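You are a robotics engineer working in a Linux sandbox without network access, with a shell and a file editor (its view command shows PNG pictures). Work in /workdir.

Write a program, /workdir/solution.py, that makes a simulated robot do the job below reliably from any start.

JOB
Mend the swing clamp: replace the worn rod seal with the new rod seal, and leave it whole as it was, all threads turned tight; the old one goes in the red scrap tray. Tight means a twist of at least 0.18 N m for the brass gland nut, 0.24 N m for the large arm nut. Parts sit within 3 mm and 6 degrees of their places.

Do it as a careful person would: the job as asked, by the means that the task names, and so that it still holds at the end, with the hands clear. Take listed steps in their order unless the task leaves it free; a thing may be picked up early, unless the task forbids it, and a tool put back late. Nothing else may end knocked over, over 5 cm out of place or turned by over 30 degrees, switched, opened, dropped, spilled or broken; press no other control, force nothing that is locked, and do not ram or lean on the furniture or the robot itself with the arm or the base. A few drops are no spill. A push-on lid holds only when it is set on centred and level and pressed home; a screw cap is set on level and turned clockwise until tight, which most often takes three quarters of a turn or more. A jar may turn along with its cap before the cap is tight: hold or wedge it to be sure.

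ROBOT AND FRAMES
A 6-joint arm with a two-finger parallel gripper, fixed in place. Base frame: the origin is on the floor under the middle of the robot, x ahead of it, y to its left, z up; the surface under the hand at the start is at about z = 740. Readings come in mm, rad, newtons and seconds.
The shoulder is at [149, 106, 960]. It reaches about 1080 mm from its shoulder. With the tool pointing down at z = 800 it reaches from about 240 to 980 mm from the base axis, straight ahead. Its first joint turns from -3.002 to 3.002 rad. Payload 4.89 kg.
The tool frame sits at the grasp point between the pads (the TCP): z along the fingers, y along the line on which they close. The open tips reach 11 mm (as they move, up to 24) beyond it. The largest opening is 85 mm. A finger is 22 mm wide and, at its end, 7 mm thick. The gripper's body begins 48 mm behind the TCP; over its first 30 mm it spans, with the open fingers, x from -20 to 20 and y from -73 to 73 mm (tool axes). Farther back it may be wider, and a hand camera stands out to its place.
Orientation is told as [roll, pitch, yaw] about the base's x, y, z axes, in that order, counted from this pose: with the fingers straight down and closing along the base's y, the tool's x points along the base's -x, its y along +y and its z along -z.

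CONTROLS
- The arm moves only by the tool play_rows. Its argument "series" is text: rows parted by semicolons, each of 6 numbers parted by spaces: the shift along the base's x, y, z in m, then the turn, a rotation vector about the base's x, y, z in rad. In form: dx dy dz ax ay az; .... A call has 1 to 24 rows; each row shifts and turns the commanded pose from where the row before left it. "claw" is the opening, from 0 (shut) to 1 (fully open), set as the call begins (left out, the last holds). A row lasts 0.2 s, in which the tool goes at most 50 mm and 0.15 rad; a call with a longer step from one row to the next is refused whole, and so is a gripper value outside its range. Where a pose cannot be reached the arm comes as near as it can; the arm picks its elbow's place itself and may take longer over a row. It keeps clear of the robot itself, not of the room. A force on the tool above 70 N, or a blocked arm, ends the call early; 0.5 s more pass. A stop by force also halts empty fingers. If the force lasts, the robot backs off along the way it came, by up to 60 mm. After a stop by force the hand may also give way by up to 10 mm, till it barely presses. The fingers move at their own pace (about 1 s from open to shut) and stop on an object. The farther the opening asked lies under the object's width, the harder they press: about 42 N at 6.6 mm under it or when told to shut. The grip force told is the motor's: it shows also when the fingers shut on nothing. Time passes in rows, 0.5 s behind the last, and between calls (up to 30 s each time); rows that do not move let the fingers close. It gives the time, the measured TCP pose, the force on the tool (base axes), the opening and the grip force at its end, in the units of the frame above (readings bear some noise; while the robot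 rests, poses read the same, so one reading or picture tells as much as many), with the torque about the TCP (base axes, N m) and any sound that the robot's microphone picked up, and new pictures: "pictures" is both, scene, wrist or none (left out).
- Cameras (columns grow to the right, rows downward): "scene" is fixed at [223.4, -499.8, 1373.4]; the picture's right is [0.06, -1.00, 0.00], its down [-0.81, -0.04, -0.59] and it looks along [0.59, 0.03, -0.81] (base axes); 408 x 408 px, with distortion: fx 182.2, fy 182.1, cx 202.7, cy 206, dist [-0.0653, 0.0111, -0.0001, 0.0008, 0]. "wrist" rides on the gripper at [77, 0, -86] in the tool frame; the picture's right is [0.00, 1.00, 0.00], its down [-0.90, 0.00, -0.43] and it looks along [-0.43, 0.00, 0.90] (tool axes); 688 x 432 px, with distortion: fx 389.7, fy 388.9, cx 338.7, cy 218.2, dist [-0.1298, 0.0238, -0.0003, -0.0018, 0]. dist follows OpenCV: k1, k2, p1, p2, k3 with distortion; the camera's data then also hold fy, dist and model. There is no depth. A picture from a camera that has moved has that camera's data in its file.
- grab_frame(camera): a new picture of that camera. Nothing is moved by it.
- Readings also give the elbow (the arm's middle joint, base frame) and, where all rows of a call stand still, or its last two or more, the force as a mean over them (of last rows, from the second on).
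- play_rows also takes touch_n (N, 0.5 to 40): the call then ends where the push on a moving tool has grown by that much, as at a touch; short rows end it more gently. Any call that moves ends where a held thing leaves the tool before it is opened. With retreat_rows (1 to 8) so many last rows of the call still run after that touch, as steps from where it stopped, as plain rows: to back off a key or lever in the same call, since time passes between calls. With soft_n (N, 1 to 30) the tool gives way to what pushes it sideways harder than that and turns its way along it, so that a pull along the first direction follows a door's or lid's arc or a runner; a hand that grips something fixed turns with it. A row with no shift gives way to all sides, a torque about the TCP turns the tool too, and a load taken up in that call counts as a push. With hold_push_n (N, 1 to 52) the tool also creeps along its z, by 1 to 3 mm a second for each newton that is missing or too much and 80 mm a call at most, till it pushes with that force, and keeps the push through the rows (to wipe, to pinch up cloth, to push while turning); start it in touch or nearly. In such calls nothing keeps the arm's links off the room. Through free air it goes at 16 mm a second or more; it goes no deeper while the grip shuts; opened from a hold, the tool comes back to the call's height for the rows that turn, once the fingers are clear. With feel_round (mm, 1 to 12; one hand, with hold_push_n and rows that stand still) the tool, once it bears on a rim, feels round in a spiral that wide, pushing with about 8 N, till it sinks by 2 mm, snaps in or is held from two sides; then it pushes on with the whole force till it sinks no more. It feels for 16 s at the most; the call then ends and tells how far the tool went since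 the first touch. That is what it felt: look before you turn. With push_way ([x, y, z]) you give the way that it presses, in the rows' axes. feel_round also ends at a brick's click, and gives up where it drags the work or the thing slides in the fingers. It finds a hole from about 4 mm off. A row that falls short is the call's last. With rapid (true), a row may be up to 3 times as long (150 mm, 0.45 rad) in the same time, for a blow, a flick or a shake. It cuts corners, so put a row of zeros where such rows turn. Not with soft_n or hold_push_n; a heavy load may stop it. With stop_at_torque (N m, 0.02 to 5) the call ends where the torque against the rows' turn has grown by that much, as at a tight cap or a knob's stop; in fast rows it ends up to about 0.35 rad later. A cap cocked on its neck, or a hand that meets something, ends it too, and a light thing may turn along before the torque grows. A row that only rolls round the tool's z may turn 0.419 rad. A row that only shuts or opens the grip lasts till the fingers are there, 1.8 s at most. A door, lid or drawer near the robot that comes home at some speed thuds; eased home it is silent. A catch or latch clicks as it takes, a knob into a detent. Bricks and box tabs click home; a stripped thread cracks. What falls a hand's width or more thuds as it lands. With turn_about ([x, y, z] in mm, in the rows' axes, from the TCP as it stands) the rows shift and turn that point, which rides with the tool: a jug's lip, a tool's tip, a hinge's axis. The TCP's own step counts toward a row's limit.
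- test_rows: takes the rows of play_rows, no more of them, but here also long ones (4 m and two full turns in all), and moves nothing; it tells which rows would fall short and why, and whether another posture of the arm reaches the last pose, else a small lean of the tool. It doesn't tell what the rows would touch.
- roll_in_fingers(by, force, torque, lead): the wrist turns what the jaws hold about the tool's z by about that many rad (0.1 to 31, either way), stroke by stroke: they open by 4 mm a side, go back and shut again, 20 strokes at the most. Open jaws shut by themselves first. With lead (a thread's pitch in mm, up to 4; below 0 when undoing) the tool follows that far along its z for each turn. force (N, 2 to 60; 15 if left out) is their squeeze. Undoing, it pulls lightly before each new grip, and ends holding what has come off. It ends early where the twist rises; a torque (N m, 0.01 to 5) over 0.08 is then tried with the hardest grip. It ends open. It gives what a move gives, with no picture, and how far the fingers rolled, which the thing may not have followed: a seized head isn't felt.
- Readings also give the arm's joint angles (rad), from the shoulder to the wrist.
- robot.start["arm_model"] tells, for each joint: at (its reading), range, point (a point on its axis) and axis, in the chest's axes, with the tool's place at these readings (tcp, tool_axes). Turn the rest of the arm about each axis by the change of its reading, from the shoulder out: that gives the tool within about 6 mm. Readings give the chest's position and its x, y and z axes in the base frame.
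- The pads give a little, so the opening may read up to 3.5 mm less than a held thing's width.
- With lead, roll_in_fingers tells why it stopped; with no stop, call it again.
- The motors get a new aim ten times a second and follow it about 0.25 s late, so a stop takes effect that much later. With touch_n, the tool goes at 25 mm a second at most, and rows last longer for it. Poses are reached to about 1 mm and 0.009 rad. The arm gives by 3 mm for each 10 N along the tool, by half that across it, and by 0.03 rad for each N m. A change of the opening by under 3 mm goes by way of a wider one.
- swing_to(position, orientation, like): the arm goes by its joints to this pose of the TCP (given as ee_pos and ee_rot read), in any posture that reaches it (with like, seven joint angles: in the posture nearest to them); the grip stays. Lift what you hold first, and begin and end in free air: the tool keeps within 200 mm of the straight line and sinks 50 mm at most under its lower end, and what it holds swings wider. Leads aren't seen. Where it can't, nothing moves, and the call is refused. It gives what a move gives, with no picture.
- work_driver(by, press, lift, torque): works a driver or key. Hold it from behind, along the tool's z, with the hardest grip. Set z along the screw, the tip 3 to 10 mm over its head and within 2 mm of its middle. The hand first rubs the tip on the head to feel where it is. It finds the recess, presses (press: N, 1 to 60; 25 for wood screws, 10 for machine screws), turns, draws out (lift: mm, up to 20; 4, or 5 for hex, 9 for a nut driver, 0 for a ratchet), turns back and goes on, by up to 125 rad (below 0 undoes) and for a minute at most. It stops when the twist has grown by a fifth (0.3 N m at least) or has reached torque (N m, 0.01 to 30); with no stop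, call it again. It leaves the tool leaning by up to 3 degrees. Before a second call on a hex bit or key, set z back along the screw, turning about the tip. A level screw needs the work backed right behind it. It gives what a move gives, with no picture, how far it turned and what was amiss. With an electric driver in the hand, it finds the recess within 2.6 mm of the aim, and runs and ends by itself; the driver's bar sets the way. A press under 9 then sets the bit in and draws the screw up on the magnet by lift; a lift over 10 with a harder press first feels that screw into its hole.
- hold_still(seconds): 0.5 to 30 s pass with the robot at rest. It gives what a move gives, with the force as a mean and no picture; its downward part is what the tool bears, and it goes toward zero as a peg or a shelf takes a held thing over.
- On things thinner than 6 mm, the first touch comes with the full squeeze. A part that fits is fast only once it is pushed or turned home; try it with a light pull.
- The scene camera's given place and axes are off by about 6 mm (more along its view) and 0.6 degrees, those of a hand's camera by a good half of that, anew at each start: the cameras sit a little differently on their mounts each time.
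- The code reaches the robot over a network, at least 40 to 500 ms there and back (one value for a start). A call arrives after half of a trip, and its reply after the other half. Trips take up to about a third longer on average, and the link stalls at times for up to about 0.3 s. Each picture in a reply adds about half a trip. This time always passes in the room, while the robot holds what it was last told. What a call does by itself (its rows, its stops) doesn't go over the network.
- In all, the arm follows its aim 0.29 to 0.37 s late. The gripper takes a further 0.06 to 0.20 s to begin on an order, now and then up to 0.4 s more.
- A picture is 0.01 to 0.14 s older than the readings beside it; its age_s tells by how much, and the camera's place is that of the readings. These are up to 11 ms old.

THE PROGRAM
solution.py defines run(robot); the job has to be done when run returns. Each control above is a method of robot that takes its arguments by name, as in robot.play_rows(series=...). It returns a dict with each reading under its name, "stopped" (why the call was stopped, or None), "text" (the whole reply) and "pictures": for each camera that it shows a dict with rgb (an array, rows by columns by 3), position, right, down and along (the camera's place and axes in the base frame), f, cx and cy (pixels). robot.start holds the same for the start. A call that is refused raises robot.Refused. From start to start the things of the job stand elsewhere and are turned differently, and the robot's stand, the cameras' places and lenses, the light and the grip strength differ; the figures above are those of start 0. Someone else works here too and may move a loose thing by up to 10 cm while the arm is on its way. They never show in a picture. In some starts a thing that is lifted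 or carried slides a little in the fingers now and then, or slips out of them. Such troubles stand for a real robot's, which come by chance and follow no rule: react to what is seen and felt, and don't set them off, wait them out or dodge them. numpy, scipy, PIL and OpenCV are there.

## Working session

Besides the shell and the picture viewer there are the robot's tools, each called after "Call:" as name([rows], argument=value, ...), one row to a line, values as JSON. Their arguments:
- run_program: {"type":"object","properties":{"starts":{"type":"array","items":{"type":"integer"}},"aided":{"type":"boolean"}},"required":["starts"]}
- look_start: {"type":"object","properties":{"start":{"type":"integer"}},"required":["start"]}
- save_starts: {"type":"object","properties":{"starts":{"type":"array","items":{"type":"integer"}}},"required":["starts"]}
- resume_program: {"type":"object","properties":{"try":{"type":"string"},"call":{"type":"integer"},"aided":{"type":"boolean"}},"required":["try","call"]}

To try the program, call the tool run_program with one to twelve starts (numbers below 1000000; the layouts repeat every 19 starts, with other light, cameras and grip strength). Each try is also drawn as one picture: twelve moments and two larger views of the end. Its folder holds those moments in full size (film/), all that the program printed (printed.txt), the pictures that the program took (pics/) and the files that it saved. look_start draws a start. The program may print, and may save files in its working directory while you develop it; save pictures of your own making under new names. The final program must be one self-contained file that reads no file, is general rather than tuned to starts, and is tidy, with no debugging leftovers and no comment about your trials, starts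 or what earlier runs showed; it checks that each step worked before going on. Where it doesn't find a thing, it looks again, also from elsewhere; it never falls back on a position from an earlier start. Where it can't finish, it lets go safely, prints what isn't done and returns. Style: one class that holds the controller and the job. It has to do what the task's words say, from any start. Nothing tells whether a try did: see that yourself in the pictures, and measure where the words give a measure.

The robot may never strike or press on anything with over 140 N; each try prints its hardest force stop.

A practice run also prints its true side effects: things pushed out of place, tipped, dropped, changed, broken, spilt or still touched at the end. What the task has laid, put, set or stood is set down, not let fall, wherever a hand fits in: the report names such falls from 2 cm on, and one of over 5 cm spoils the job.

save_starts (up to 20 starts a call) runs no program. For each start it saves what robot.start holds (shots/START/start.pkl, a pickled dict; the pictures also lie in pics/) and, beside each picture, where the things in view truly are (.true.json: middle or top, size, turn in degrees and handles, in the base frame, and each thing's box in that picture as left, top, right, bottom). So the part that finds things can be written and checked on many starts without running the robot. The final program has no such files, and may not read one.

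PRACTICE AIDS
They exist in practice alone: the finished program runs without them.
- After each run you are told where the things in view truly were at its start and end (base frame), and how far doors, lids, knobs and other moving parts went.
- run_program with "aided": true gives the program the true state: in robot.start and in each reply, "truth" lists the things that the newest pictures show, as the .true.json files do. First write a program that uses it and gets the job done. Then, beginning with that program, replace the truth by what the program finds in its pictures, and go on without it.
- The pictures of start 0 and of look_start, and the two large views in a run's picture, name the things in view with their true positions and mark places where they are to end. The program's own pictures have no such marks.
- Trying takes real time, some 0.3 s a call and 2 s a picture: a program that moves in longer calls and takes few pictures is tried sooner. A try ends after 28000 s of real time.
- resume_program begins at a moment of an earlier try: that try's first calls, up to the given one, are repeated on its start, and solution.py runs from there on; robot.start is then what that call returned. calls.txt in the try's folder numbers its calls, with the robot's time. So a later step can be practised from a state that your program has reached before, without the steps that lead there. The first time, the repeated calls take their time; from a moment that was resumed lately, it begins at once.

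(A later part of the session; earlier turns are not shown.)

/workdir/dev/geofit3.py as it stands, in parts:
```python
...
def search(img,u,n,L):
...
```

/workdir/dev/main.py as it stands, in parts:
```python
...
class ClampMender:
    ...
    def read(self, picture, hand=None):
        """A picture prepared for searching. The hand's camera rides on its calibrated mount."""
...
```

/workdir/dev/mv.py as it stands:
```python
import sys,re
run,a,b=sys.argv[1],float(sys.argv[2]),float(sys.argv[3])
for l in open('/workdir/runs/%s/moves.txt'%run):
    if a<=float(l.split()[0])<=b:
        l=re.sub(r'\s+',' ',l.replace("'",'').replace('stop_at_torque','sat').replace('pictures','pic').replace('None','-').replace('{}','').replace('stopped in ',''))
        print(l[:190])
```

```bash
cd /workdir; grep 'fit v' runs/047_start149/log.txt | awk '$1<740' | grep 'tilt 61' | python3 -c "
import sys,re
for l in sys.stdin:
    m=re.search(r'q([0-9.]+) \[(.*?)\] \[(.*?)\].*err \[(.*?)\]',l); e=[float(x) for x in m.group(4).split()]
    if max(map(abs,e))<10 and float(m.group(1))>0.3: print(l.rstrip()[:150])
"; sed -n '/fit v4 /p' runs/047_start149/log.txt | wc -l
```

```text
   573   fit v1 match_lying PLATE q0.34 [ 784.26 -171.64  875.64] [  0.   -14.32 171.24] gland pla err [-9.54  5.03  4.36] yaw 64.0 tilt 61
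   573   fit v1 match_lying PLATE q0.31 [ 793.15 -175.37  877.62] [  0.37 -13.56 -95.36] gland pla err [-2.71  3.74  6.37] yaw 64.0 tilt 61
   573   fit v1 match_lying PLATE q0.32 [ 788.61 -172.98  876.28] [ -1.93 -12.86 -66.53] gland pla err [-7.91  5.98  5.05] yaw 64.0 tilt 61
   573   fit v1 match_lying PLATE q0.36 [ 789.48 -167.77  876.49] [ -0.   -60.16  65.19] gland pla err [-9.8   2.14  0.96] yaw 64.0 tilt 61
   573   fit v1 match_lying PLATE q0.40 [ 789.97 -166.99  877.45] [ -0.57 -64.52  66.07] gland pla err [-9.4   2.62  1.32] yaw 64.0 tilt 61
   573   fit v1 match_lying PLATE q0.34 [ 789.15 -169.63  875.24] [ -0.   -60.16  68.69] gland pla err [-9.68  0.1  -0.28] yaw 64.0 tilt 61
   573   fit v1 match_lying PLATE q0.36 [ 791.86 -168.85  874.01] [ -1.33 -63.85  69.31] gland pla err [-7.19  0.67 -2.03] yaw 64.0 tilt 61
   573   fit v1 match_lying PLATE q0.41 [ 786.16 -173.25  876.24] [  0.   -60.16 127.38] gland pla err [-5.11 -2.46  0.72] yaw 64.0 tilt 61
   573   fit v1 match_lying PLATE q0.46 [ 784.87 -172.3   879.43] [ -1.99 -58.45 131.79] gland pla err [-6.25 -1.22  4.13] yaw 64.0 tilt 61
   573   fit v1 match_lying PLATE q0.62 [ 792.5  -172.59  875.68] [  0.   -60.16 133.27] gland pla err [ 1.85 -1.28  0.16] yaw 64.0 tilt 61
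   573   fit v1 match_lying PLATE q0.71 [ 791.65 -172.29  878.35] [ -3.49 -55.97 136.41] gland pla err [ 0.67 -0.82  3.38] yaw 64.0 tilt 61
   573   fit v1 match_lying PLATE q0.57 [ 787.63 -171.46  877.01] [  0.   -60.16 143.01] gland pla err [-2.14  0.85  1.49] yaw 64.0 tilt 61
   573   fit v1 match_lying PLATE q0.68 [ 787.61 -171.2   878.47] [ 10.67 -61.14 128.4 ] gland pla err [-2.28  0.77  2.74] yaw 64.0 tilt 61
   573   fit v1 match_lying PLATE q0.43 [ 792.44 -164.81  876.01] [  0.   -60.16 157.81] gland pla err [3.67 9.24 0.49] yaw 64.0 tilt 61
   573   fit v1 match_lying PLATE q0.32 [ 797.7  -172.37  875.82] [   0.    -60.16 -170.11] gland pla err [9.39 5.97 0.3 ] yaw 64.0 tilt 61
   573   fit v1 match_lying PLATE q0.45 [ 795.77 -174.48  878.9 ] [   0.95  -53.65 -171.38] gland pla err [6.91 3.75 4.23] yaw 64.0 tilt 61
   573   fit v1 match_lying PLATE q0.38 [ 785.97 -177.22  876.13] [   0.    -60.16 -152.45] gland pla err [-3.11  3.39  0.6 ] yaw 64.0 tilt 61
   573   fit v1 match_lying PLATE q0.41 [ 785.35 -177.29  876.33] [   1.33  -61.73 -154.03] gland pla err [-3.61  3.37  0.59] yaw 64.0 tilt 61
   573   fit v1 match_lying PLATE q0.32 [ 790.36 -178.65  874.99] [  -0.37  -60.76 -132.3 ] gland pla err [-0.31  4.12 -0.61] yaw 64.0 tilt 61
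   573   fit v1 match_lying PLATE q0.48 [ 793.55 -173.58  872.29] [  2.99 -60.42 -48.25] gland pla err [-8.    8.94 -3.28] yaw 64.0 tilt 61
   573   fit v1 match_lying PLATE q0.33 [ 792.75 -172.94  873.91] [  0.96 -60.58 -36.84] gland pla err [-9.61  8.63 -1.67] yaw 64.0 tilt 61
   597   fit v4 match_lying PLATE q0.39 [ 793.43 -166.59  876.9 ] [  0.   -60.16 142.34] gland pla err [3.61 5.64 1.38] yaw 64.0 tilt 61
   597   fit v4 match_lying PLATE q0.41 [ 793.12 -166.15  877.71] [ -5.02 -60.85 147.31] gland pla err [3.29 5.96 2.08] yaw 64.0 tilt 61
   597   fit v4 match_lying PLATE q0.33 [ 791.84 -167.93  876.1 ] [  0.   -60.16 144.17] gland pla err [2.17 4.5  0.58] yaw 64.0 tilt 61
   597   fit v4 match_lying PLATE q0.41 [ 791.96 -168.77  876.06] [ -5.3  -60.95 147.64] gland pla err [2.13 3.33 0.42] yaw 64.0 tilt 61
   620   fit v5 match_lying PLATE q0.40 [ 797.22 -167.73  876.39] [  0.   -14.32  37.16] gland pla err [-0.56  7.92  5.11] yaw 64.0 tilt 61
   620   fit v5 match_lying PLATE q0.40 [ 796.99 -167.83  876.49] [ -0.17 -13.42  37.07] gland pla err [-0.69  7.93  5.25] yaw 64.0 tilt 61
   620   fit v5 match_lying PLATE q0.41 [ 790.89 -173.22  876.37] [  0.   -14.32  47.64] gland pla err [-6.61  2.13  5.09] yaw 64.0 tilt 61
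   620   fit v5 match_lying PLATE q0.42 [ 791.32 -173.82  875.74] [  0.71 -14.45  48.32] gland pla err [-6.09  1.43  4.45] yaw 64.0 tilt 61
   620   fit v5 match_lying PLATE q0.43 [ 795.69 -175.33  876.44] [  0.   -14.32 137.05] gland pla err [1.32 0.15 5.16] yaw 64.0 tilt 61
   620   fit v5 match_lying PLATE q0.46 [ 796.04 -175.55  873.06] [  1.79 -17.02 134.69] gland pla err [ 2.09 -0.22  1.66] yaw 64.0 tilt 61
   620   fit v5 match_lying PLATE q0.42 [ 787.27 -166.    876.16] [ -0.   -14.32 149.66] gland pla err [-6.81  9.87  4.88] yaw 64.0 tilt 61
   620   fit v5 match_lying PLATE q0.43 [ 785.73 -166.49  876.67] [ -2.06 -16.16 151.35] gland pla err [-8.23  9.03  5.31] yaw 64.0 tilt 61
   620   fit v5 match_lying PLATE q0.42 [ 784.38 -172.72  876.25] [   0.24  -17.   -134.28] gland pla err [-9.82  6.19  4.85] yaw 64.0 tilt 61
   620   fit v5 match_lying PLATE q0.42 [ 789.96 -172.41  875.96] [  0.   -14.32 -64.84] gland pla err [-6.98  6.61  4.68] yaw 64.0 tilt 61
   620   fit v5 match_lying PLATE q0.44 [ 791.51 -171.5   875.75] [  2.84 -15.03 -64.34] gland pla err [-5.9   7.41  4.43] yaw 64.0 tilt 61
   620   fit v5 match_lying PLATE q0.37 [ 792.75 -176.2   876.07] [  0.   -14.32 -30.11] gland pla err [-5.18  1.91  4.79] yaw 64.0 tilt 61
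   620   fit v5 match_lying PLATE q0.38 [ 792.28 -175.41  876.41] [  1.2  -13.8  -30.67] gland pla err [-5.66  2.53  5.14] yaw 64.0 tilt 61
   620   fit v5 match_lying PLATE q0.42 [ 791.76 -177.01  874.75] [  4.02 -60.81  43.34] gland pla err [-9.5  -5.85 -0.87] yaw 64.0 tilt 61
   620   fit v5 match_lying PLATE q0.36 [ 795.57 -170.56  876.3 ] [ -0.   -60.16  61.33] gland pla err [-4.17 -0.41  0.77] yaw 64.0 tilt 61
   620   fit v5 match_lying PLATE q0.39 [ 794.4  -171.06  876.75] [ -7.16 -55.02  67.9 ] gland pla err [-5.39 -0.42  1.87] yaw 64.0 tilt 61
   620   fit v5 match_lying PLATE q0.34 [ 794.75 -171.28  876.29] [ -0.   -60.16  68.06] gland pla err [-4.17 -1.52  0.77] yaw 64.0 tilt 61
   620   fit v5 match_lying PLATE q0.31 [ 795.27 -171.46  875.84] [ -1.01 -59.68  68.93] gland pla err [-3.68 -1.65  0.39] yaw 64.0 tilt 61
   620   fit v5 match_lying PLATE q0.37 [ 787.9  -159.71  881.07] [  3.16 -63.55  89.55] gland pla err [-7.67  9.24  5.07] yaw 64.0 tilt 61
   620   fit v5 match_lying PLATE q0.39 [ 796.92 -164.    876.07] [  0.   -60.16 111.44] gland pla err [3.77 5.73 0.55] yaw 64.0 tilt 61
   620   fit v5 match_lying PLATE q0.42 [ 797.85 -163.66  877.75] [  3.99 -60.26 108.3 ] gland pla err [4.9  6.14 2.2 ] yaw 64.0 tilt 61
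   620   fit v5 match_lying PLATE q0.40 [ 797.31 -165.08  876.24] [  0.   -60.16 113.3 ] gland pla err [4.4  4.74 0.72] yaw 64.0 tilt 61
   620   fit v5 match_lying PLATE q0.41 [ 797.05 -165.28  876.37] [ -1.36 -61.57 114.84] gland pla err [4.18 4.45 0.65] yaw 64.0 tilt 61
   620   fit v5 match_lying PLATE q0.71 [ 794.75 -170.46  875.9 ] [  0.   -60.16 137.16] gland pla err [4.47 1.23 0.38] yaw 64.0 tilt 61
   620   fit v5 match_lying PLATE q0.89 [ 794.39 -169.66  877.25] [ -4.61 -56.47 142.3 ] gland pla err [3.86 2.19 2.21] yaw 64.0 tilt 61
   620   fit v5 match_lying PLATE q0.54 [ 793.85 -167.14  876.27] [  0.   -60.16 140.98] gland pla err [3.92 4.95 0.74] yaw 64.0 tilt 61
   620   fit v5 match_lying PLATE q0.60 [ 794.07 -165.24  877.04] [  1.41 -53.33 138.9 ] gland pla err [3.65 7.18 2.41] yaw 64.0 tilt 61
   620   fit v5 match_lying PLATE q0.39 [ 787.7  -170.94  876.29] [  0.   -60.16 158.83] gland pla err [-1.02  3.24  0.77] yaw 64.0 tilt 61
   620   fit v5 match_lying PLATE q0.44 [ 789.58 -171.27  877.85] [ -3.17 -51.26 160.61] gland pla err [0.02 2.93 3.48] yaw 64.0 tilt 61
   620   fit v5 match_lying PLATE q0.39 [ 784.02 -176.78  876.31] [   0.    -60.16 -149.89] gland pla err [-5.23  4.14  0.79] yaw 64.0 tilt 61
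   620   fit v5 match_lying PLATE q0.43 [ 783.83 -176.59  876.68] [  -0.69  -61.01 -149.19] gland pla err [-5.36  4.35  1.04] yaw 64.0 tilt 61
   620   fit v5 match_lying PLATE q0.46 [ 783.85 -177.24  876.23] [   0.    -60.16 -135.56] gland pla err [-6.58  5.23  0.71] yaw 64.0 tilt 61
   620   fit v5 match_lying PLATE q0.50 [ 783.45 -177.18  876.99] [  -0.09  -58.25 -135.31] gland pla err [-7.1   5.19  1.72] yaw 64.0 tilt 61
   620   fit v5 match_lying PLATE q0.40 [ 793.21 -177.29  876.66] [  0.   -60.16 -88.86] gland pla err [-2.94  7.52  1.14] yaw 64.0 tilt 61
   620   fit v5 match_lying PLATE q0.39 [ 793.43 -178.45  877.23] [  3.12 -61.59 -90.96] gland pla err [-2.93  6.47  1.51] yaw 64.0 tilt 61
   620   fit v5 match_lying PLATE q0.52 [ 793.79 -178.01  875.78] [  0.   -60.16 -44.7 ] gland pla err [-7.76  4.48  0.25] yaw 64.0 tilt 61
   620   fit v5 match_lying PLATE q0.53 [ 793.47 -178.51  875.49] [ -1.43 -60.05 -43.9 ] gland pla err [-7.99  4.05 -0.02] yaw 64.0 tilt 61
   650   fit v8 match_lying PLATE q0.47 [ 809.54 -172.78  884.14] [157.19 -58.27 167.3 ] gland pla err [ 7.43  9.18 -0.22] yaw 64.0 tilt 61
   650   fit v8 match_lying PLATE q0.39 [ 797.71 -162.4   875.46] [  0.   -60.16 141.92] gland pla err [ 7.85  9.78 -0.07] yaw 64.0 tilt 61
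   650   fit v8 match_lying PLATE q0.39 [ 796.08 -163.36  876.66] [  0.   -60.16 142.18] gland pla err [6.24 8.85 1.14] yaw 64.0 tilt 61
   650   fit v8 match_lying PLATE q0.42 [ 794.27 -163.51  879.15] [ -8.29 -60.58 150.9 ] gland pla err [4.42 8.59 3.52] yaw 64.0 tilt 61
   675   fit v9 match_lying PLATE q0.41 [ 787.32 -168.76  876.37] [ -0.   -14.32 126.88] gland pla err [-7.34  6.46  5.09] yaw 64.0 tilt 61
   675   fit v9 match_lying PLATE q0.40 [ 787.96 -168.1   876.58] [  2.71 -14.48 123.51] gland pla err [-6.44  7.26  5.29] yaw 64.0 tilt 61
   675   fit v9 match_lying PLATE q0.40 [ 789.25 -167.35  876.18] [  0.   -14.32 127.87] gland pla err [-5.38  7.89  4.9 ] yaw 64.0 tilt 61
   675   fit v9 match_lying PLATE q0.39 [ 787.93 -167.26  877.3 ] [  2.16 -14.63 124.14] gland pla err [-6.52  8.05  6.01] yaw 64.0 tilt 61
   675   fit v9 match_lying PLATE q0.33 [ 795.22 -170.72  873.1 ] [  2.35 -11.9  -38.57] gland pla err [-2.46  7.15  1.9 ] yaw 64.0 tilt 61
   675   fit v9 match_lying PLATE q0.36 [ 792.97 -168.01  875.35] [ -0.43 -10.7  -28.02] gland pla err [-4.47  9.84  4.19] yaw 64.0 tilt 61
   675   fit v9 match_lying PLATE q0.39 [ 787.67 -163.76  877.42] [  0.18 -50.17  77.17] gland pla err [-9.83  6.5   3.18] yaw 64.0 tilt 61
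   675   fit v9 match_lying PLATE q0.34 [ 795.86 -176.39  876.37] [  0.   -60.16 113.06] gland pla err [ 2.92 -6.58  0.85] yaw 64.0 tilt 61
   675   fit v9 match_lying PLATE q0.36 [ 794.74 -176.32  874.68] [  0.71 -51.61 114.02] gland pla err [ 1.71 -5.71  0.27] yaw 64.0 tilt 61
   675   fit v9 match_lying PLATE q0.56 [ 796.05 -169.96  876.09] [  0.   -60.16 125.56] gland pla err [4.59 0.69 0.57] yaw 64.0 tilt 61
   675   fit v9 match_lying PLATE q0.56 [ 796.09 -170.46  875.53] [ -1.71 -60.91 127.52] gland pla err [ 4.67  0.14 -0.1 ] yaw 64.0 tilt 61
   675   fit v9 match_lying PLATE q0.61 [ 789.66 -171.6   876.23] [  0.   -60.16 141.5 ] gland pla err [-0.23  0.54  0.71] yaw 64.0 tilt 61
   675   fit v9 match_lying PLATE q0.65 [ 789.96 -170.59  876.13] [  3.29 -62.19 137.92] gland pla err [0.21 1.47 0.32] yaw 64.0 tilt 61
   675   fit v9 match_lying PLATE q0.47 [ 790.62 -167.3   876.28] [  0.   -60.16 144.52] gland pla err [0.97 5.17 0.76] yaw 64.0 tilt 61
   675   fit v9 match_lying PLATE q0.65 [ 789.75 -168.22  878.26] [ -2.57 -62.01 145.17] gland pla err [0.03 3.92 2.48] yaw 64.0 tilt 61
   675   fit v9 match_lying PLATE q0.37 [ 782.97 -164.57  877.03] [ -8.55 -58.72 166.56] gland pla err [-5.95  9.36  1.66] yaw 64.0 tilt 61
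   675   fit v9 match_lying PLATE q0.32 [ 790.22 -170.23  876.23] [  -0.    -60.16 -175.86] gland pla err [2.   7.33 0.7 ] yaw 64.0 tilt 61
   675   fit v9 match_lying PLATE q0.31 [ 790.16 -170.78  876.52] [   4.14  -59.19 -179.32] gland pla err [1.86 6.96 1.12] yaw 64.0 tilt 61
   707   fit v12 match_lying PLATE q0.67 [ 784.17 -162.44  879.72] [ 12.28  63.32 -24.02] gland pla err [-5.43  9.61  3.67] yaw 64.0 tilt 61
   707   fit v12 match_lying PLATE q0.58 [ 798.69 -172.03  884.12] [178.62 -63.51 144.64] gland pla err [-3.75  9.81  0.11] yaw 64.0 tilt 61
   707   fit v12 match_lying PLATE q0.41 [ 791.32 -168.97  876.55] [  0.   -60.16 141.62] gland pla err [1.44 3.18 1.03] yaw 64.0 tilt 61
   707   fit v12 match_lying PLATE q0.53 [ 790.1  -169.92  875.64] [  0.4  -62.92 140.69] gland pla err [ 0.33  2.05 -0.27] yaw 64.0 tilt 61
   707   fit v12 match_lying PLATE q0.36 [ 796.5  -162.52  876.67] [  0.   -60.16 142.03] gland pla err [6.66 9.68 1.15] yaw 64.0 tilt 61
   730   fit v13 match_lying PLATE q0.37 [ 788.84 -165.58  879.65] [ 12.28  63.32 -23.82] gland pla err [-0.75  6.49  3.6 ] yaw 64.0 tilt 61
   730   fit v13 match_lying PLATE q0.80 [ 788.37 -164.83  880.85] [ 15.51  65.88 -19.84] gland pla err [-1.    7.22  4.39] yaw 64.0 tilt 61
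191
```

```bash
cd /workdir; cat dev/main.py dev/wrap.py dev/wrap_drag.py > solution.py
```

```text
(no output)
```

Call:
run_program(starts=[141,144], aided=true)

```text
start 141: the program crashed; ended at 243 s after 126 calls; force stops 0; side effects: none; picture: runs/048_start141/film.png
truly, at the start (base frame, mm): new rod seal middle [629.0, -424.0, 749.0], turned 5.0 degrees; gland plate middle [690.0, -220.0, 815.0], turned -90.0 degrees; clamp arm middle [655.0, -220.0, 871.0], turned -90.0 degrees; brass gland nut middle [690.0, -174.0, 833.0], turned -90.0 degrees; brass gland nut middle [690.0, -266.0, 833.0], turned -90.0 degrees; large arm nut middle [690.0, -220.0, 893.0], turned -90.0 degrees; scrap top [710.0, 20.0, 744.0], turned -90.0 degrees; red scrap tray middle [710.0, 20.0, 755.0], turned -90.0 degrees
truly, at the end (base frame, mm): new rod seal middle [629.0, -424.0, 749.0], turned 5.0 degrees; gland plate middle [690.0, -220.0, 815.0], turned -90.0 degrees; large arm nut middle [607.0, -131.0, 755.0], turned -149.0 degrees; scrap top [710.0, 20.0, 744.0], turned -90.0 degrees; red scrap tray middle [710.0, 20.0, 755.0], turned -90.0 degrees; leaflet middle [1013.0, -136.0, 873.0], turned -92.0 degrees
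Setback: the large arm nut slipped out of the fingers.
Setback: the large arm nut slipped out of the fingers.
Setback: the fingers did not close on the large arm nut.
Traceback (most recent call last):
  File "solution.py", line 1469, in run
    m.mend()
    ~~~~~~^^
  File "solution.py", line 1490, in mend
    s.persist(s.remove,s.arm_nut); s.take_off(s.arm); part=s.arm
    ~~~~~~~~~^^^^^^^^^^^^^^^^^^^^
  File "solution.py", line 1459, in persist
    s.step=step.__name__+' '+(a[0].name if a else ''); s.log('STEP',s.step,'calls',s.calls); return super().persist(step,*a)
                                                                                                    ~~~~~~~~~~~~~~~^^^^^^^^^
  File "solution.py", line 1374, in persist
    raise RuntimeError(f'{ATTEMPTS} attempts failed')
RuntimeError: 3 attempts failed

start 144: the program ran to its end; ended at 429 s after 247 calls; force stops 1, the hardest at 75 N; side effects: none; picture: runs/048_start144/film.png
truly, at the start (base frame, mm): new rod seal middle [777.0, -310.0, 749.0], turned 63.0 degrees; gland plate middle [740.0, -170.0, 815.0], turned -90.0 degrees; clamp arm middle [705.0, -170.0, 871.0], turned -90.0 degrees; brass gland nut middle [740.0, -124.0, 833.0], turned -90.0 degrees; brass gland nut middle [740.0, -216.0, 833.0], turned -90.0 degrees; large arm nut middle [740.0, -170.0, 893.0], turned -90.0 degrees; scrap top [760.0, 70.0, 744.0], turned -90.0 degrees
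truly, at the end (base frame, mm): new rod seal middle [777.0, -310.0, 749.0], turned 63.0 degrees; gland plate middle [740.0, -170.0, 815.0], turned -90.0 degrees; clamp arm middle [646.0, -338.0, 748.0], turned 0.0 degrees; brass gland nut middle [740.0, -124.0, 833.0], turned -90.0 degrees; brass gland nut middle [740.0, -216.0, 833.0], turned -90.0 degrees; large arm nut middle [654.0, -26.0, 750.0], turned 157.0 degrees; scrap top [760.0, 70.0, 744.0], turned -90.0 degrees; red scrap tray middle [760.0, 70.0, 755.0], turned -90.0 degrees
```

```bash
cd /workdir; for r in 048_start141 048_start144; do echo == $r; grep -v -e share -e 'fit v' runs/$r/log.txt | cut -c1-170; done; python3 dev/mv.py 048_start141 140 245 | cut -c1-200 | grep -v pic | tail -42
```

```text
== 048_start141
     0 STEP find_clamp  calls 0
    34 STEP find_loose_things  calls 15
    54 STEP remove large arm nut calls 22
   143   slid large arm nut True [ 2.13  0.23 -2.09  0.    0.29  0.  ]
   148 PRINT Setback: the large arm nut slipped out of the fingers.
   148 RECOVER
   177   GRIP large arm nut (array([604.93, -76.12, 767.3 ]), array([ 0.  , -0.  ,  0.48]))
   200 PRINT Setback: the large arm nut slipped out of the fingers.
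   200 RECOVER
   223   GRIP large arm nut (array([ 608.08, -131.26,  774.39]), array([-0.  ,  0.  ,  0.45]))
   243 PRINT Setback: the fingers did not close on the large arm nut.
== 048_start144
     0 STEP find_clamp  calls 0
    38 STEP find_loose_things  calls 15
    59 STEP remove large arm nut calls 22
   151   slid large arm nut True [ 1.11  0.12 -1.53  0.    0.29  0.  ]
   214 PUSHED [ 828.91 -171.56  753.15] goal [ 813.16 -170.42  740.24]
   214 STEP pick_up clamp arm calls 74
   217   GRIP clamp arm (array([ 831.21, -209.48,  776.42]), array([ 0. ,  0.1, -1.5]))
   241   slid clamp arm True [ 0.17 -0.07 -1.16  0.    0.84  0.  ]
   259   GRIP clamp arm (array([ 644.13, -334.82,  770.05]), array([-0.  ,  0.1 ,  1.56]))
   274 REGAINED clamp
   319 PUSHED [833.06  69.39 753.14] goal [830.16  69.76 740.24]
   319 STEP pick_up clamp arm calls 121
   348   GRIP clamp arm None
   348 DRAG clamp arm [834.52  32.62 741.54]
   379   GRIP clamp arm (array([872.28,  66.72, 770.05]), array([-0.  ,  0.1 , -1.56]))
   394 REGAINED tray
   394 RECOVER
   411   slid clamp arm True [ 0.06  0.25 -0.1   0.   -0.35  0.  ]
 142 17 - aim [606.07 -75.85 942.09] [ 0. -0. 0.] err [ 0.23 -0.75 0.31 9. 5. 0.98] F [-0.1, 0.28, -0.88] M [0.01, 0.0, 0.02] w 29.4 g 42.6 
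 146 8 - aim [603.8 -76.08 804.17] [-0. -0.01 -0. ] err [ 0. -0.42 0.23 2.99 5.1 2.01] F [-0.01, -0.19, -1.16] M [0.03, 0.0, 0.01] w 29.4 g 42.6 
 148 16 - {touch_n: 3.0} aim [603.8 -76.08 787.7 ] [-0. -0.01 -0. ] err [0.6 0.28 0. 2.99 5.1 2.01] F [0.0, -0.2, -0.6] M [0.01, -0.01, 0.02] w 0.0 g 34.0 row 8: the held thing left the tool
 150 1 12.0 aim [604.4 -75.8 787.7] [ 0. -0. 0.] err [-0.2 0. -0.3 0. 0. 0. ] F [0.21, -0.08, 0.12] M [0.0, 0.01, -0.02] w 12.1 g 0.0 
 157 31 - {touch_n: 15} aim [604.4 -75.8 942.09] [ 0. -0. 0.] err [0. 0.2 0.21 0. 0. 0. ] F [0.2, -0.3, 0.0] M [-0.01, 0.0, 0.03] w 12.1 g 0.0 
 159 3 85 aim [600.19 -73.65 942.09] [ 0. -0. 0.] err [-0.29 0.25 0.01 3. -2. 2. ] F [0.01, 0.2, 0.1] M [-0.01, -0.02, -0.02] w 85.0 g 0.0 
 166 4 85 aim [556.12 -74. 942.09] [ 0. -0.2 0. ] err [ 0.08 0.2 0.31 -1.97 3. 2.61] F [-0.24, -0.15, -0.27] M [-0.02, -0.05, -0.02] w 85.0 g 0.1 
 170 12 85 aim [593.63 -28.32 942.09] [ 0. -0.2 -1.3] err [ 0.67 0.62 0.11 -0.96 -0.27 3. ] F [-0.2, -0.11, 0.03] M [-0.01, 0.01, 0.01] w 85.0 g 0.0 
 176 21 85 aim [ 590.11 -122.36 942.09] [-0. -0.2 1.3] err [-0.11 0.86 0.21 4.9 2.7 -0.2 ] F [-0.22, 0.02, 0.27] M [0.02, -0.02, 0.02] w 85.0 g 0.0 
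 182 8 51 aim [604.93 -76.12 942.09] [ 0. -0. 0.48] err [ 0.77 1.92 -0.29 0. 0. 3.84] F [-0.7, 0.5, -0.5] M [-0.03, 0.01, 0.01] w 50.9 g 0.1 
 188 28 51 {touch_n: 8} aim [604.93 -76.12 812.3 ] [ 0. -0. 0.48] err [-0.03 1.42 0.1 0. 0. 4.84] F [0.05, -0.29, -0.12] M [0.03, 0.0, 0.04] w 50.9 g 0.1 
 190 3 - aim [604.93 -76.12 812.3 ] [ 0. -0. 0.48] err [ 0.37 0.32 0.1 0. 0. -3.16] F [0.17, 0.08, -0.05] M [-0.01, -0.01, -0.03] w 50.9 g 0.1 
 193 6 - {touch_n: 8} aim [604.67 -76.16 792.94] [ 0. -0. 0.48] err [ 0.73 0.06 -0.14 0. 0. -3.16] F [0.11, -0.23, -0.01] M [0.0, 0.0, -0.02] w 50.9 g 0.1 
 195 7 - {touch_n: 4.0} aim [604.67 -76.16 767.94] [ 0. -0. 0.48] err [ 0.73 -0.04 -0.44 0. 0. -3.16] F [0.1, 0.6, 0.2] M [0.02, -0.03, 0.04] w 50.9 g 0.1 
 196 1 0 aim [604.67 -76.16 767.94] [ 0. -0. 0.48] err [ 0.73 -0.04 -0.34 0.92 -1.77 -3.16] F [0.07, -0.16, 0.1] M [-0.01, -0.03, 0.01] w 31.6 g 42.8 
 198 3 - {touch_n: 15} aim [604.67 -76.16 782.94] [ 0. -0. 0.48] err [ 0.43 0.26 -0.24 0. 0. -3.16] F [1.2, 0.1, -0.6] M [0.0, 0.0, -0.01] w 31.6 g 42.8 
 200 4 - aim [604.67 -76.16 942.09] [ 0. -0. 0.48] err [ 0.33 0.86 -0.09 0.92 -1.77 -3.16] F [-0.7, -0.2, -0.2] M [-0.01, -0.02, -0.01] w 6.8 g 0.8 
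 202 6 85 aim [598.1 -73.76 942.09] [ 0. -0. 0.] err [-0. -1.24 -0.69 -0. -2. -2. ] F [0.22, 0.19, 0.25] M [0.0, 0.03, -0.01] w 85.1 g 0.1 
 203 3 - aim [598.1 -73.76 942.09] [ 0. -0. 0.] err [-0. 0.66 0.31 5. 4.99 -2.01] F [0.09, 0.03, 0.36] M [-0.01, 0.0, -0.02] w 85.1 g 0.1 
 211 5 85 aim [ 570.36 -126.77 942.09] [ 0. -0.2 0. ] err [-0.36 -0.03 0.61 1.97 5. -1.61] F [-0.14, -0.24, 0.03] M [0.0, 0.03, 0.0] w 85.1 g 0.1 
 215 12 85 aim [604.93 -84.95 942.09] [ 0. -0.2 -1.3] err [ 0.87 0.75 0.51 6.31 -0.28 0.39] F [0.26, -0.1, 0.36] M [-0.04, -0.01, 0.0] w 85.1 g 0.1 
 221 21 85 aim [ 601.41 -171.27 942.09] [-0. -0.2 1.3] err [ 0.59 1.77 1.01 -2.36 2.69 -0.61] F [-0.31, 0.37, -0.21] M [-0.04, 0.0, 0.03] w 85.1 g 0.0 
 222 3 - aim [ 601.41 -171.27 942.09] [-0. -0.2 1.3] err [-0.01 -0.23 0.11 -2.36 2.69 -0.61] F [-0.11, -0.17, -0.19] M [0.02, 0.02, 0.02] w 85.1 g 0.0 
 228 8 51 aim [ 608.08 -131.26 942.09] [-0. 0. 0.45] err [-0.48 -0.74 -0.69 -1.8 -0.88 2.34] F [0.0, 0.0, -0.7] M [0.0, 0.02, 0.04] w 51.2 g 0.1 
 235 27 51 {touch_n: 8} aim [ 608.08 -131.26 819.39] [-0. 0. 0.45] err [-0.68 -0.64 -0.49 -1.8 -0.88 2.34] F [-0.3, -0.14, -0.16] M [0.01, -0.05, 0.02] w 51.2 g 0.1 
 238 7 - {touch_n: 8} aim [ 608.06 -131.47 798.98] [ 0. -0. 0.64] err [-0.46 -0.43 0.22 -0. 0. -2.6 ] F [-0.11, -0.01, -0.06] M [0.0, -0.01, 0.01] w 51.2 g 0.1 
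 240 7 - {touch_n: 4.0} aim [ 608.06 -131.47 773.98] [ 0. -0. 0.64] err [-0.36 -0.53 -0.78 -0. 0. -2.6 ] F [-0.1, 0.7, 0.8] M [-0.01, -0.03, -0.01] w 51.2 g 0.1 
 241 1 0 aim [ 608.06 -131.47 773.98] [ 0. -0. 0.64] err [-0.36 -0.43 -0.78 -0. 0. -2.6 ] F [0.02, 0.18, 0.05] M [-0.04, -0.01, 0.0] w 34.0 g 43.1 
 243 1 45 aim [ 608.06 -131.47 773.98] [ 0. -0. 0.64] err [-0.36 -0.53 -0.78 -0. 0. -2.6 ] F [-0.1, 0.17, 0.1] M [0.0, -0.03, 0.02] w 45.3 g 0.0 
```

```bash
cd /workdir; grep 'fit v' runs/048_start141/log.txt | awk '$1>140' | awk '{q=substr($6,2); if (q>0.6) print}' | cut -c1-170 | tail -24; grep -n 'hold_push' runs/048_start144/moves.txt | cut -c1-330
```

```text
   143   fit v12 measure_hold ARM_NUT q0.67 [608.28 -76.11 913.3 ] [ 0.66  0.4  17.5 ] large arm err [ 1.38  0.8  -1.7 ] yaw 158.0 tilt 1
   143   fit v12 measure_hold ARM_NUT q0.67 [608.38 -76.13 913.28] [ 0.59  0.17 17.5 ] large arm err [ 1.44  0.78 -1.72] yaw 158.0 tilt 1
   160   fit v13 match_lying ARM_NUT q0.88 [604.92 -75.83 740.55] [ 0. -0.  0.] large arm err [-0.08  0.17  0.55] yaw 158.0 tilt 0
   160   fit v13 match_lying ARM_NUT q0.60 [ 609.42 -231.77  765.75] [ 0.   90.   35.72] gland pla err [-72.46  -5.94 -49.25] yaw -90.0 tilt 0
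   177   fit v16 match_lying ARM_NUT q0.82 [604.93 -76.12 740.3 ] [ 0. -0.  0.] large arm err [-0.07 -0.12  0.3 ] yaw 158.0 tilt 0
   191   fit v17 match_lying ARM_NUT q0.71 [604.67 -76.16 740.94] [ 0. -0. 45.] large arm err [-0.33 -0.16  0.94] yaw 158.0 tilt 0
   204   fit v18 match_lying ARM_NUT q0.62 [ 615.13 -129.32  748.44] [   0.     49.85 -171.64] large arm err [ 0.57  0.57 -0.11] yaw -149.0 tilt 157
   204   fit v18 match_lying ARM_NUT q0.65 [ 615.15 -128.6   748.43] [   0.     49.85 -166.38] large arm err [ 0.72  0.6  -0.12] yaw -149.0 tilt 157
   204   fit v18 match_lying ARM_NUT q0.60 [ 609.38 -231.52  765.73] [ 0.   90.   35.97] gland pla err [-72.53  -5.65 -49.27] yaw -90.0 tilt 0
68:   204 4 None {'hold_push_n': 8} aim [ 849.3 -172.2  785.2] [ 0.  0. -0.] err [0. 0. 0. 0. 0. 0.] F [-2.11, 0.23, 6.89] M [0.18, 0.07, -0.02] w 30.5 g 0.8  
69:   206 10 None {'hold_push_n': 8} aim [ 834.8 -169.3  785.4] [0.01 0.07 0.02] err [0. 0. 0. 0. 0. 0.] F [1.1, -0.6, 0.5] M [0.06, 0.02, -0.01] w 21.6 g 0.1 stopped in row 10: the force on the tool passed its limit at 
115:   309 4 None {'hold_push_n': 8} aim [856.2  68.4 785.2] [ 0. -0.  0.] err [0. 0. 0. 0. 0. 0.] F [-2.13, -0.2, 7.57] M [0.19, 0.09, 0.01] w 29.9 g 0.5  
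116:   311 7 None {'hold_push_n': 8} aim [831.9  69.8 785.3] [ 0.   -0.01 -0.  ] err [0. 0. 0. 0. 0. 0.] F [3.2, -0.4, 8.9] M [0.16, -0.18, -0.04] w 29.9 g 0.4  
136:   367 4 None {'hold_push_n': 8} aim [834.3  67.4 784.9] [0.01 0.   0.01] err [0. 0. 0. 0. 0. 0.] F [-1.71, -0.39, 7.28] M [0.06, 0.07, 0.0] w 13.6 g 0.1  
137:   370 10 None {'hold_push_n': 8, 'touch_n': 15} aim [874.   67.4 785. ] [0.01 0.01 0.01] err [0. 0. 0. 0. 0. 0.] F [-3.5, -0.9, 7.6] M [0.06, 0.15, 0.07] w 13.6 g 0.0  
```

```bash
cd /workdir; awk 'length>100' dev/main.py; python3 -m pyflakes dev/main.py 2>&1 | head -5; grep -n '#' dev/main.py | grep -v -- '-----'; cp dev/main.py dev/main_v12.py; cp dev/main.py solution.py; python3 -c "import ast;ast.parse(open('solution.py').read())"
```

```text
python3.13: No module named pyflakes
212:ON_THE_ROD = ((66, 0), (93, 0), (136, 0.25), (136, 1.05))   # how high and steep a part may hang
221:TABLE_GUESS = 740.0     # the table's height until it has been measured
222:TRANSIT = 202.0         # the grasp point travels this high over the table, clear of the clamp
223:HEADROOM = 165.0        # and what the hand holds at least this high
226:STEEPEST = 1.2          # how far the hand may lean on a part that stands on its end
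227:TIPPED = 0.5            # a part that leans by more than this does not stand upright
228:GIVE = 0.25             # mm that the hand and a held part yield to each newton from the side
230:SNUG = 0.12             # the twist, in N m, at which a nut has met its seat
233:NARROW_REACHES = (3, 2.5, 2, 2)     # how many pixels away edges are sought, round by round
839:                # A flat part on its back shows the outline of an upright one, and more.
```

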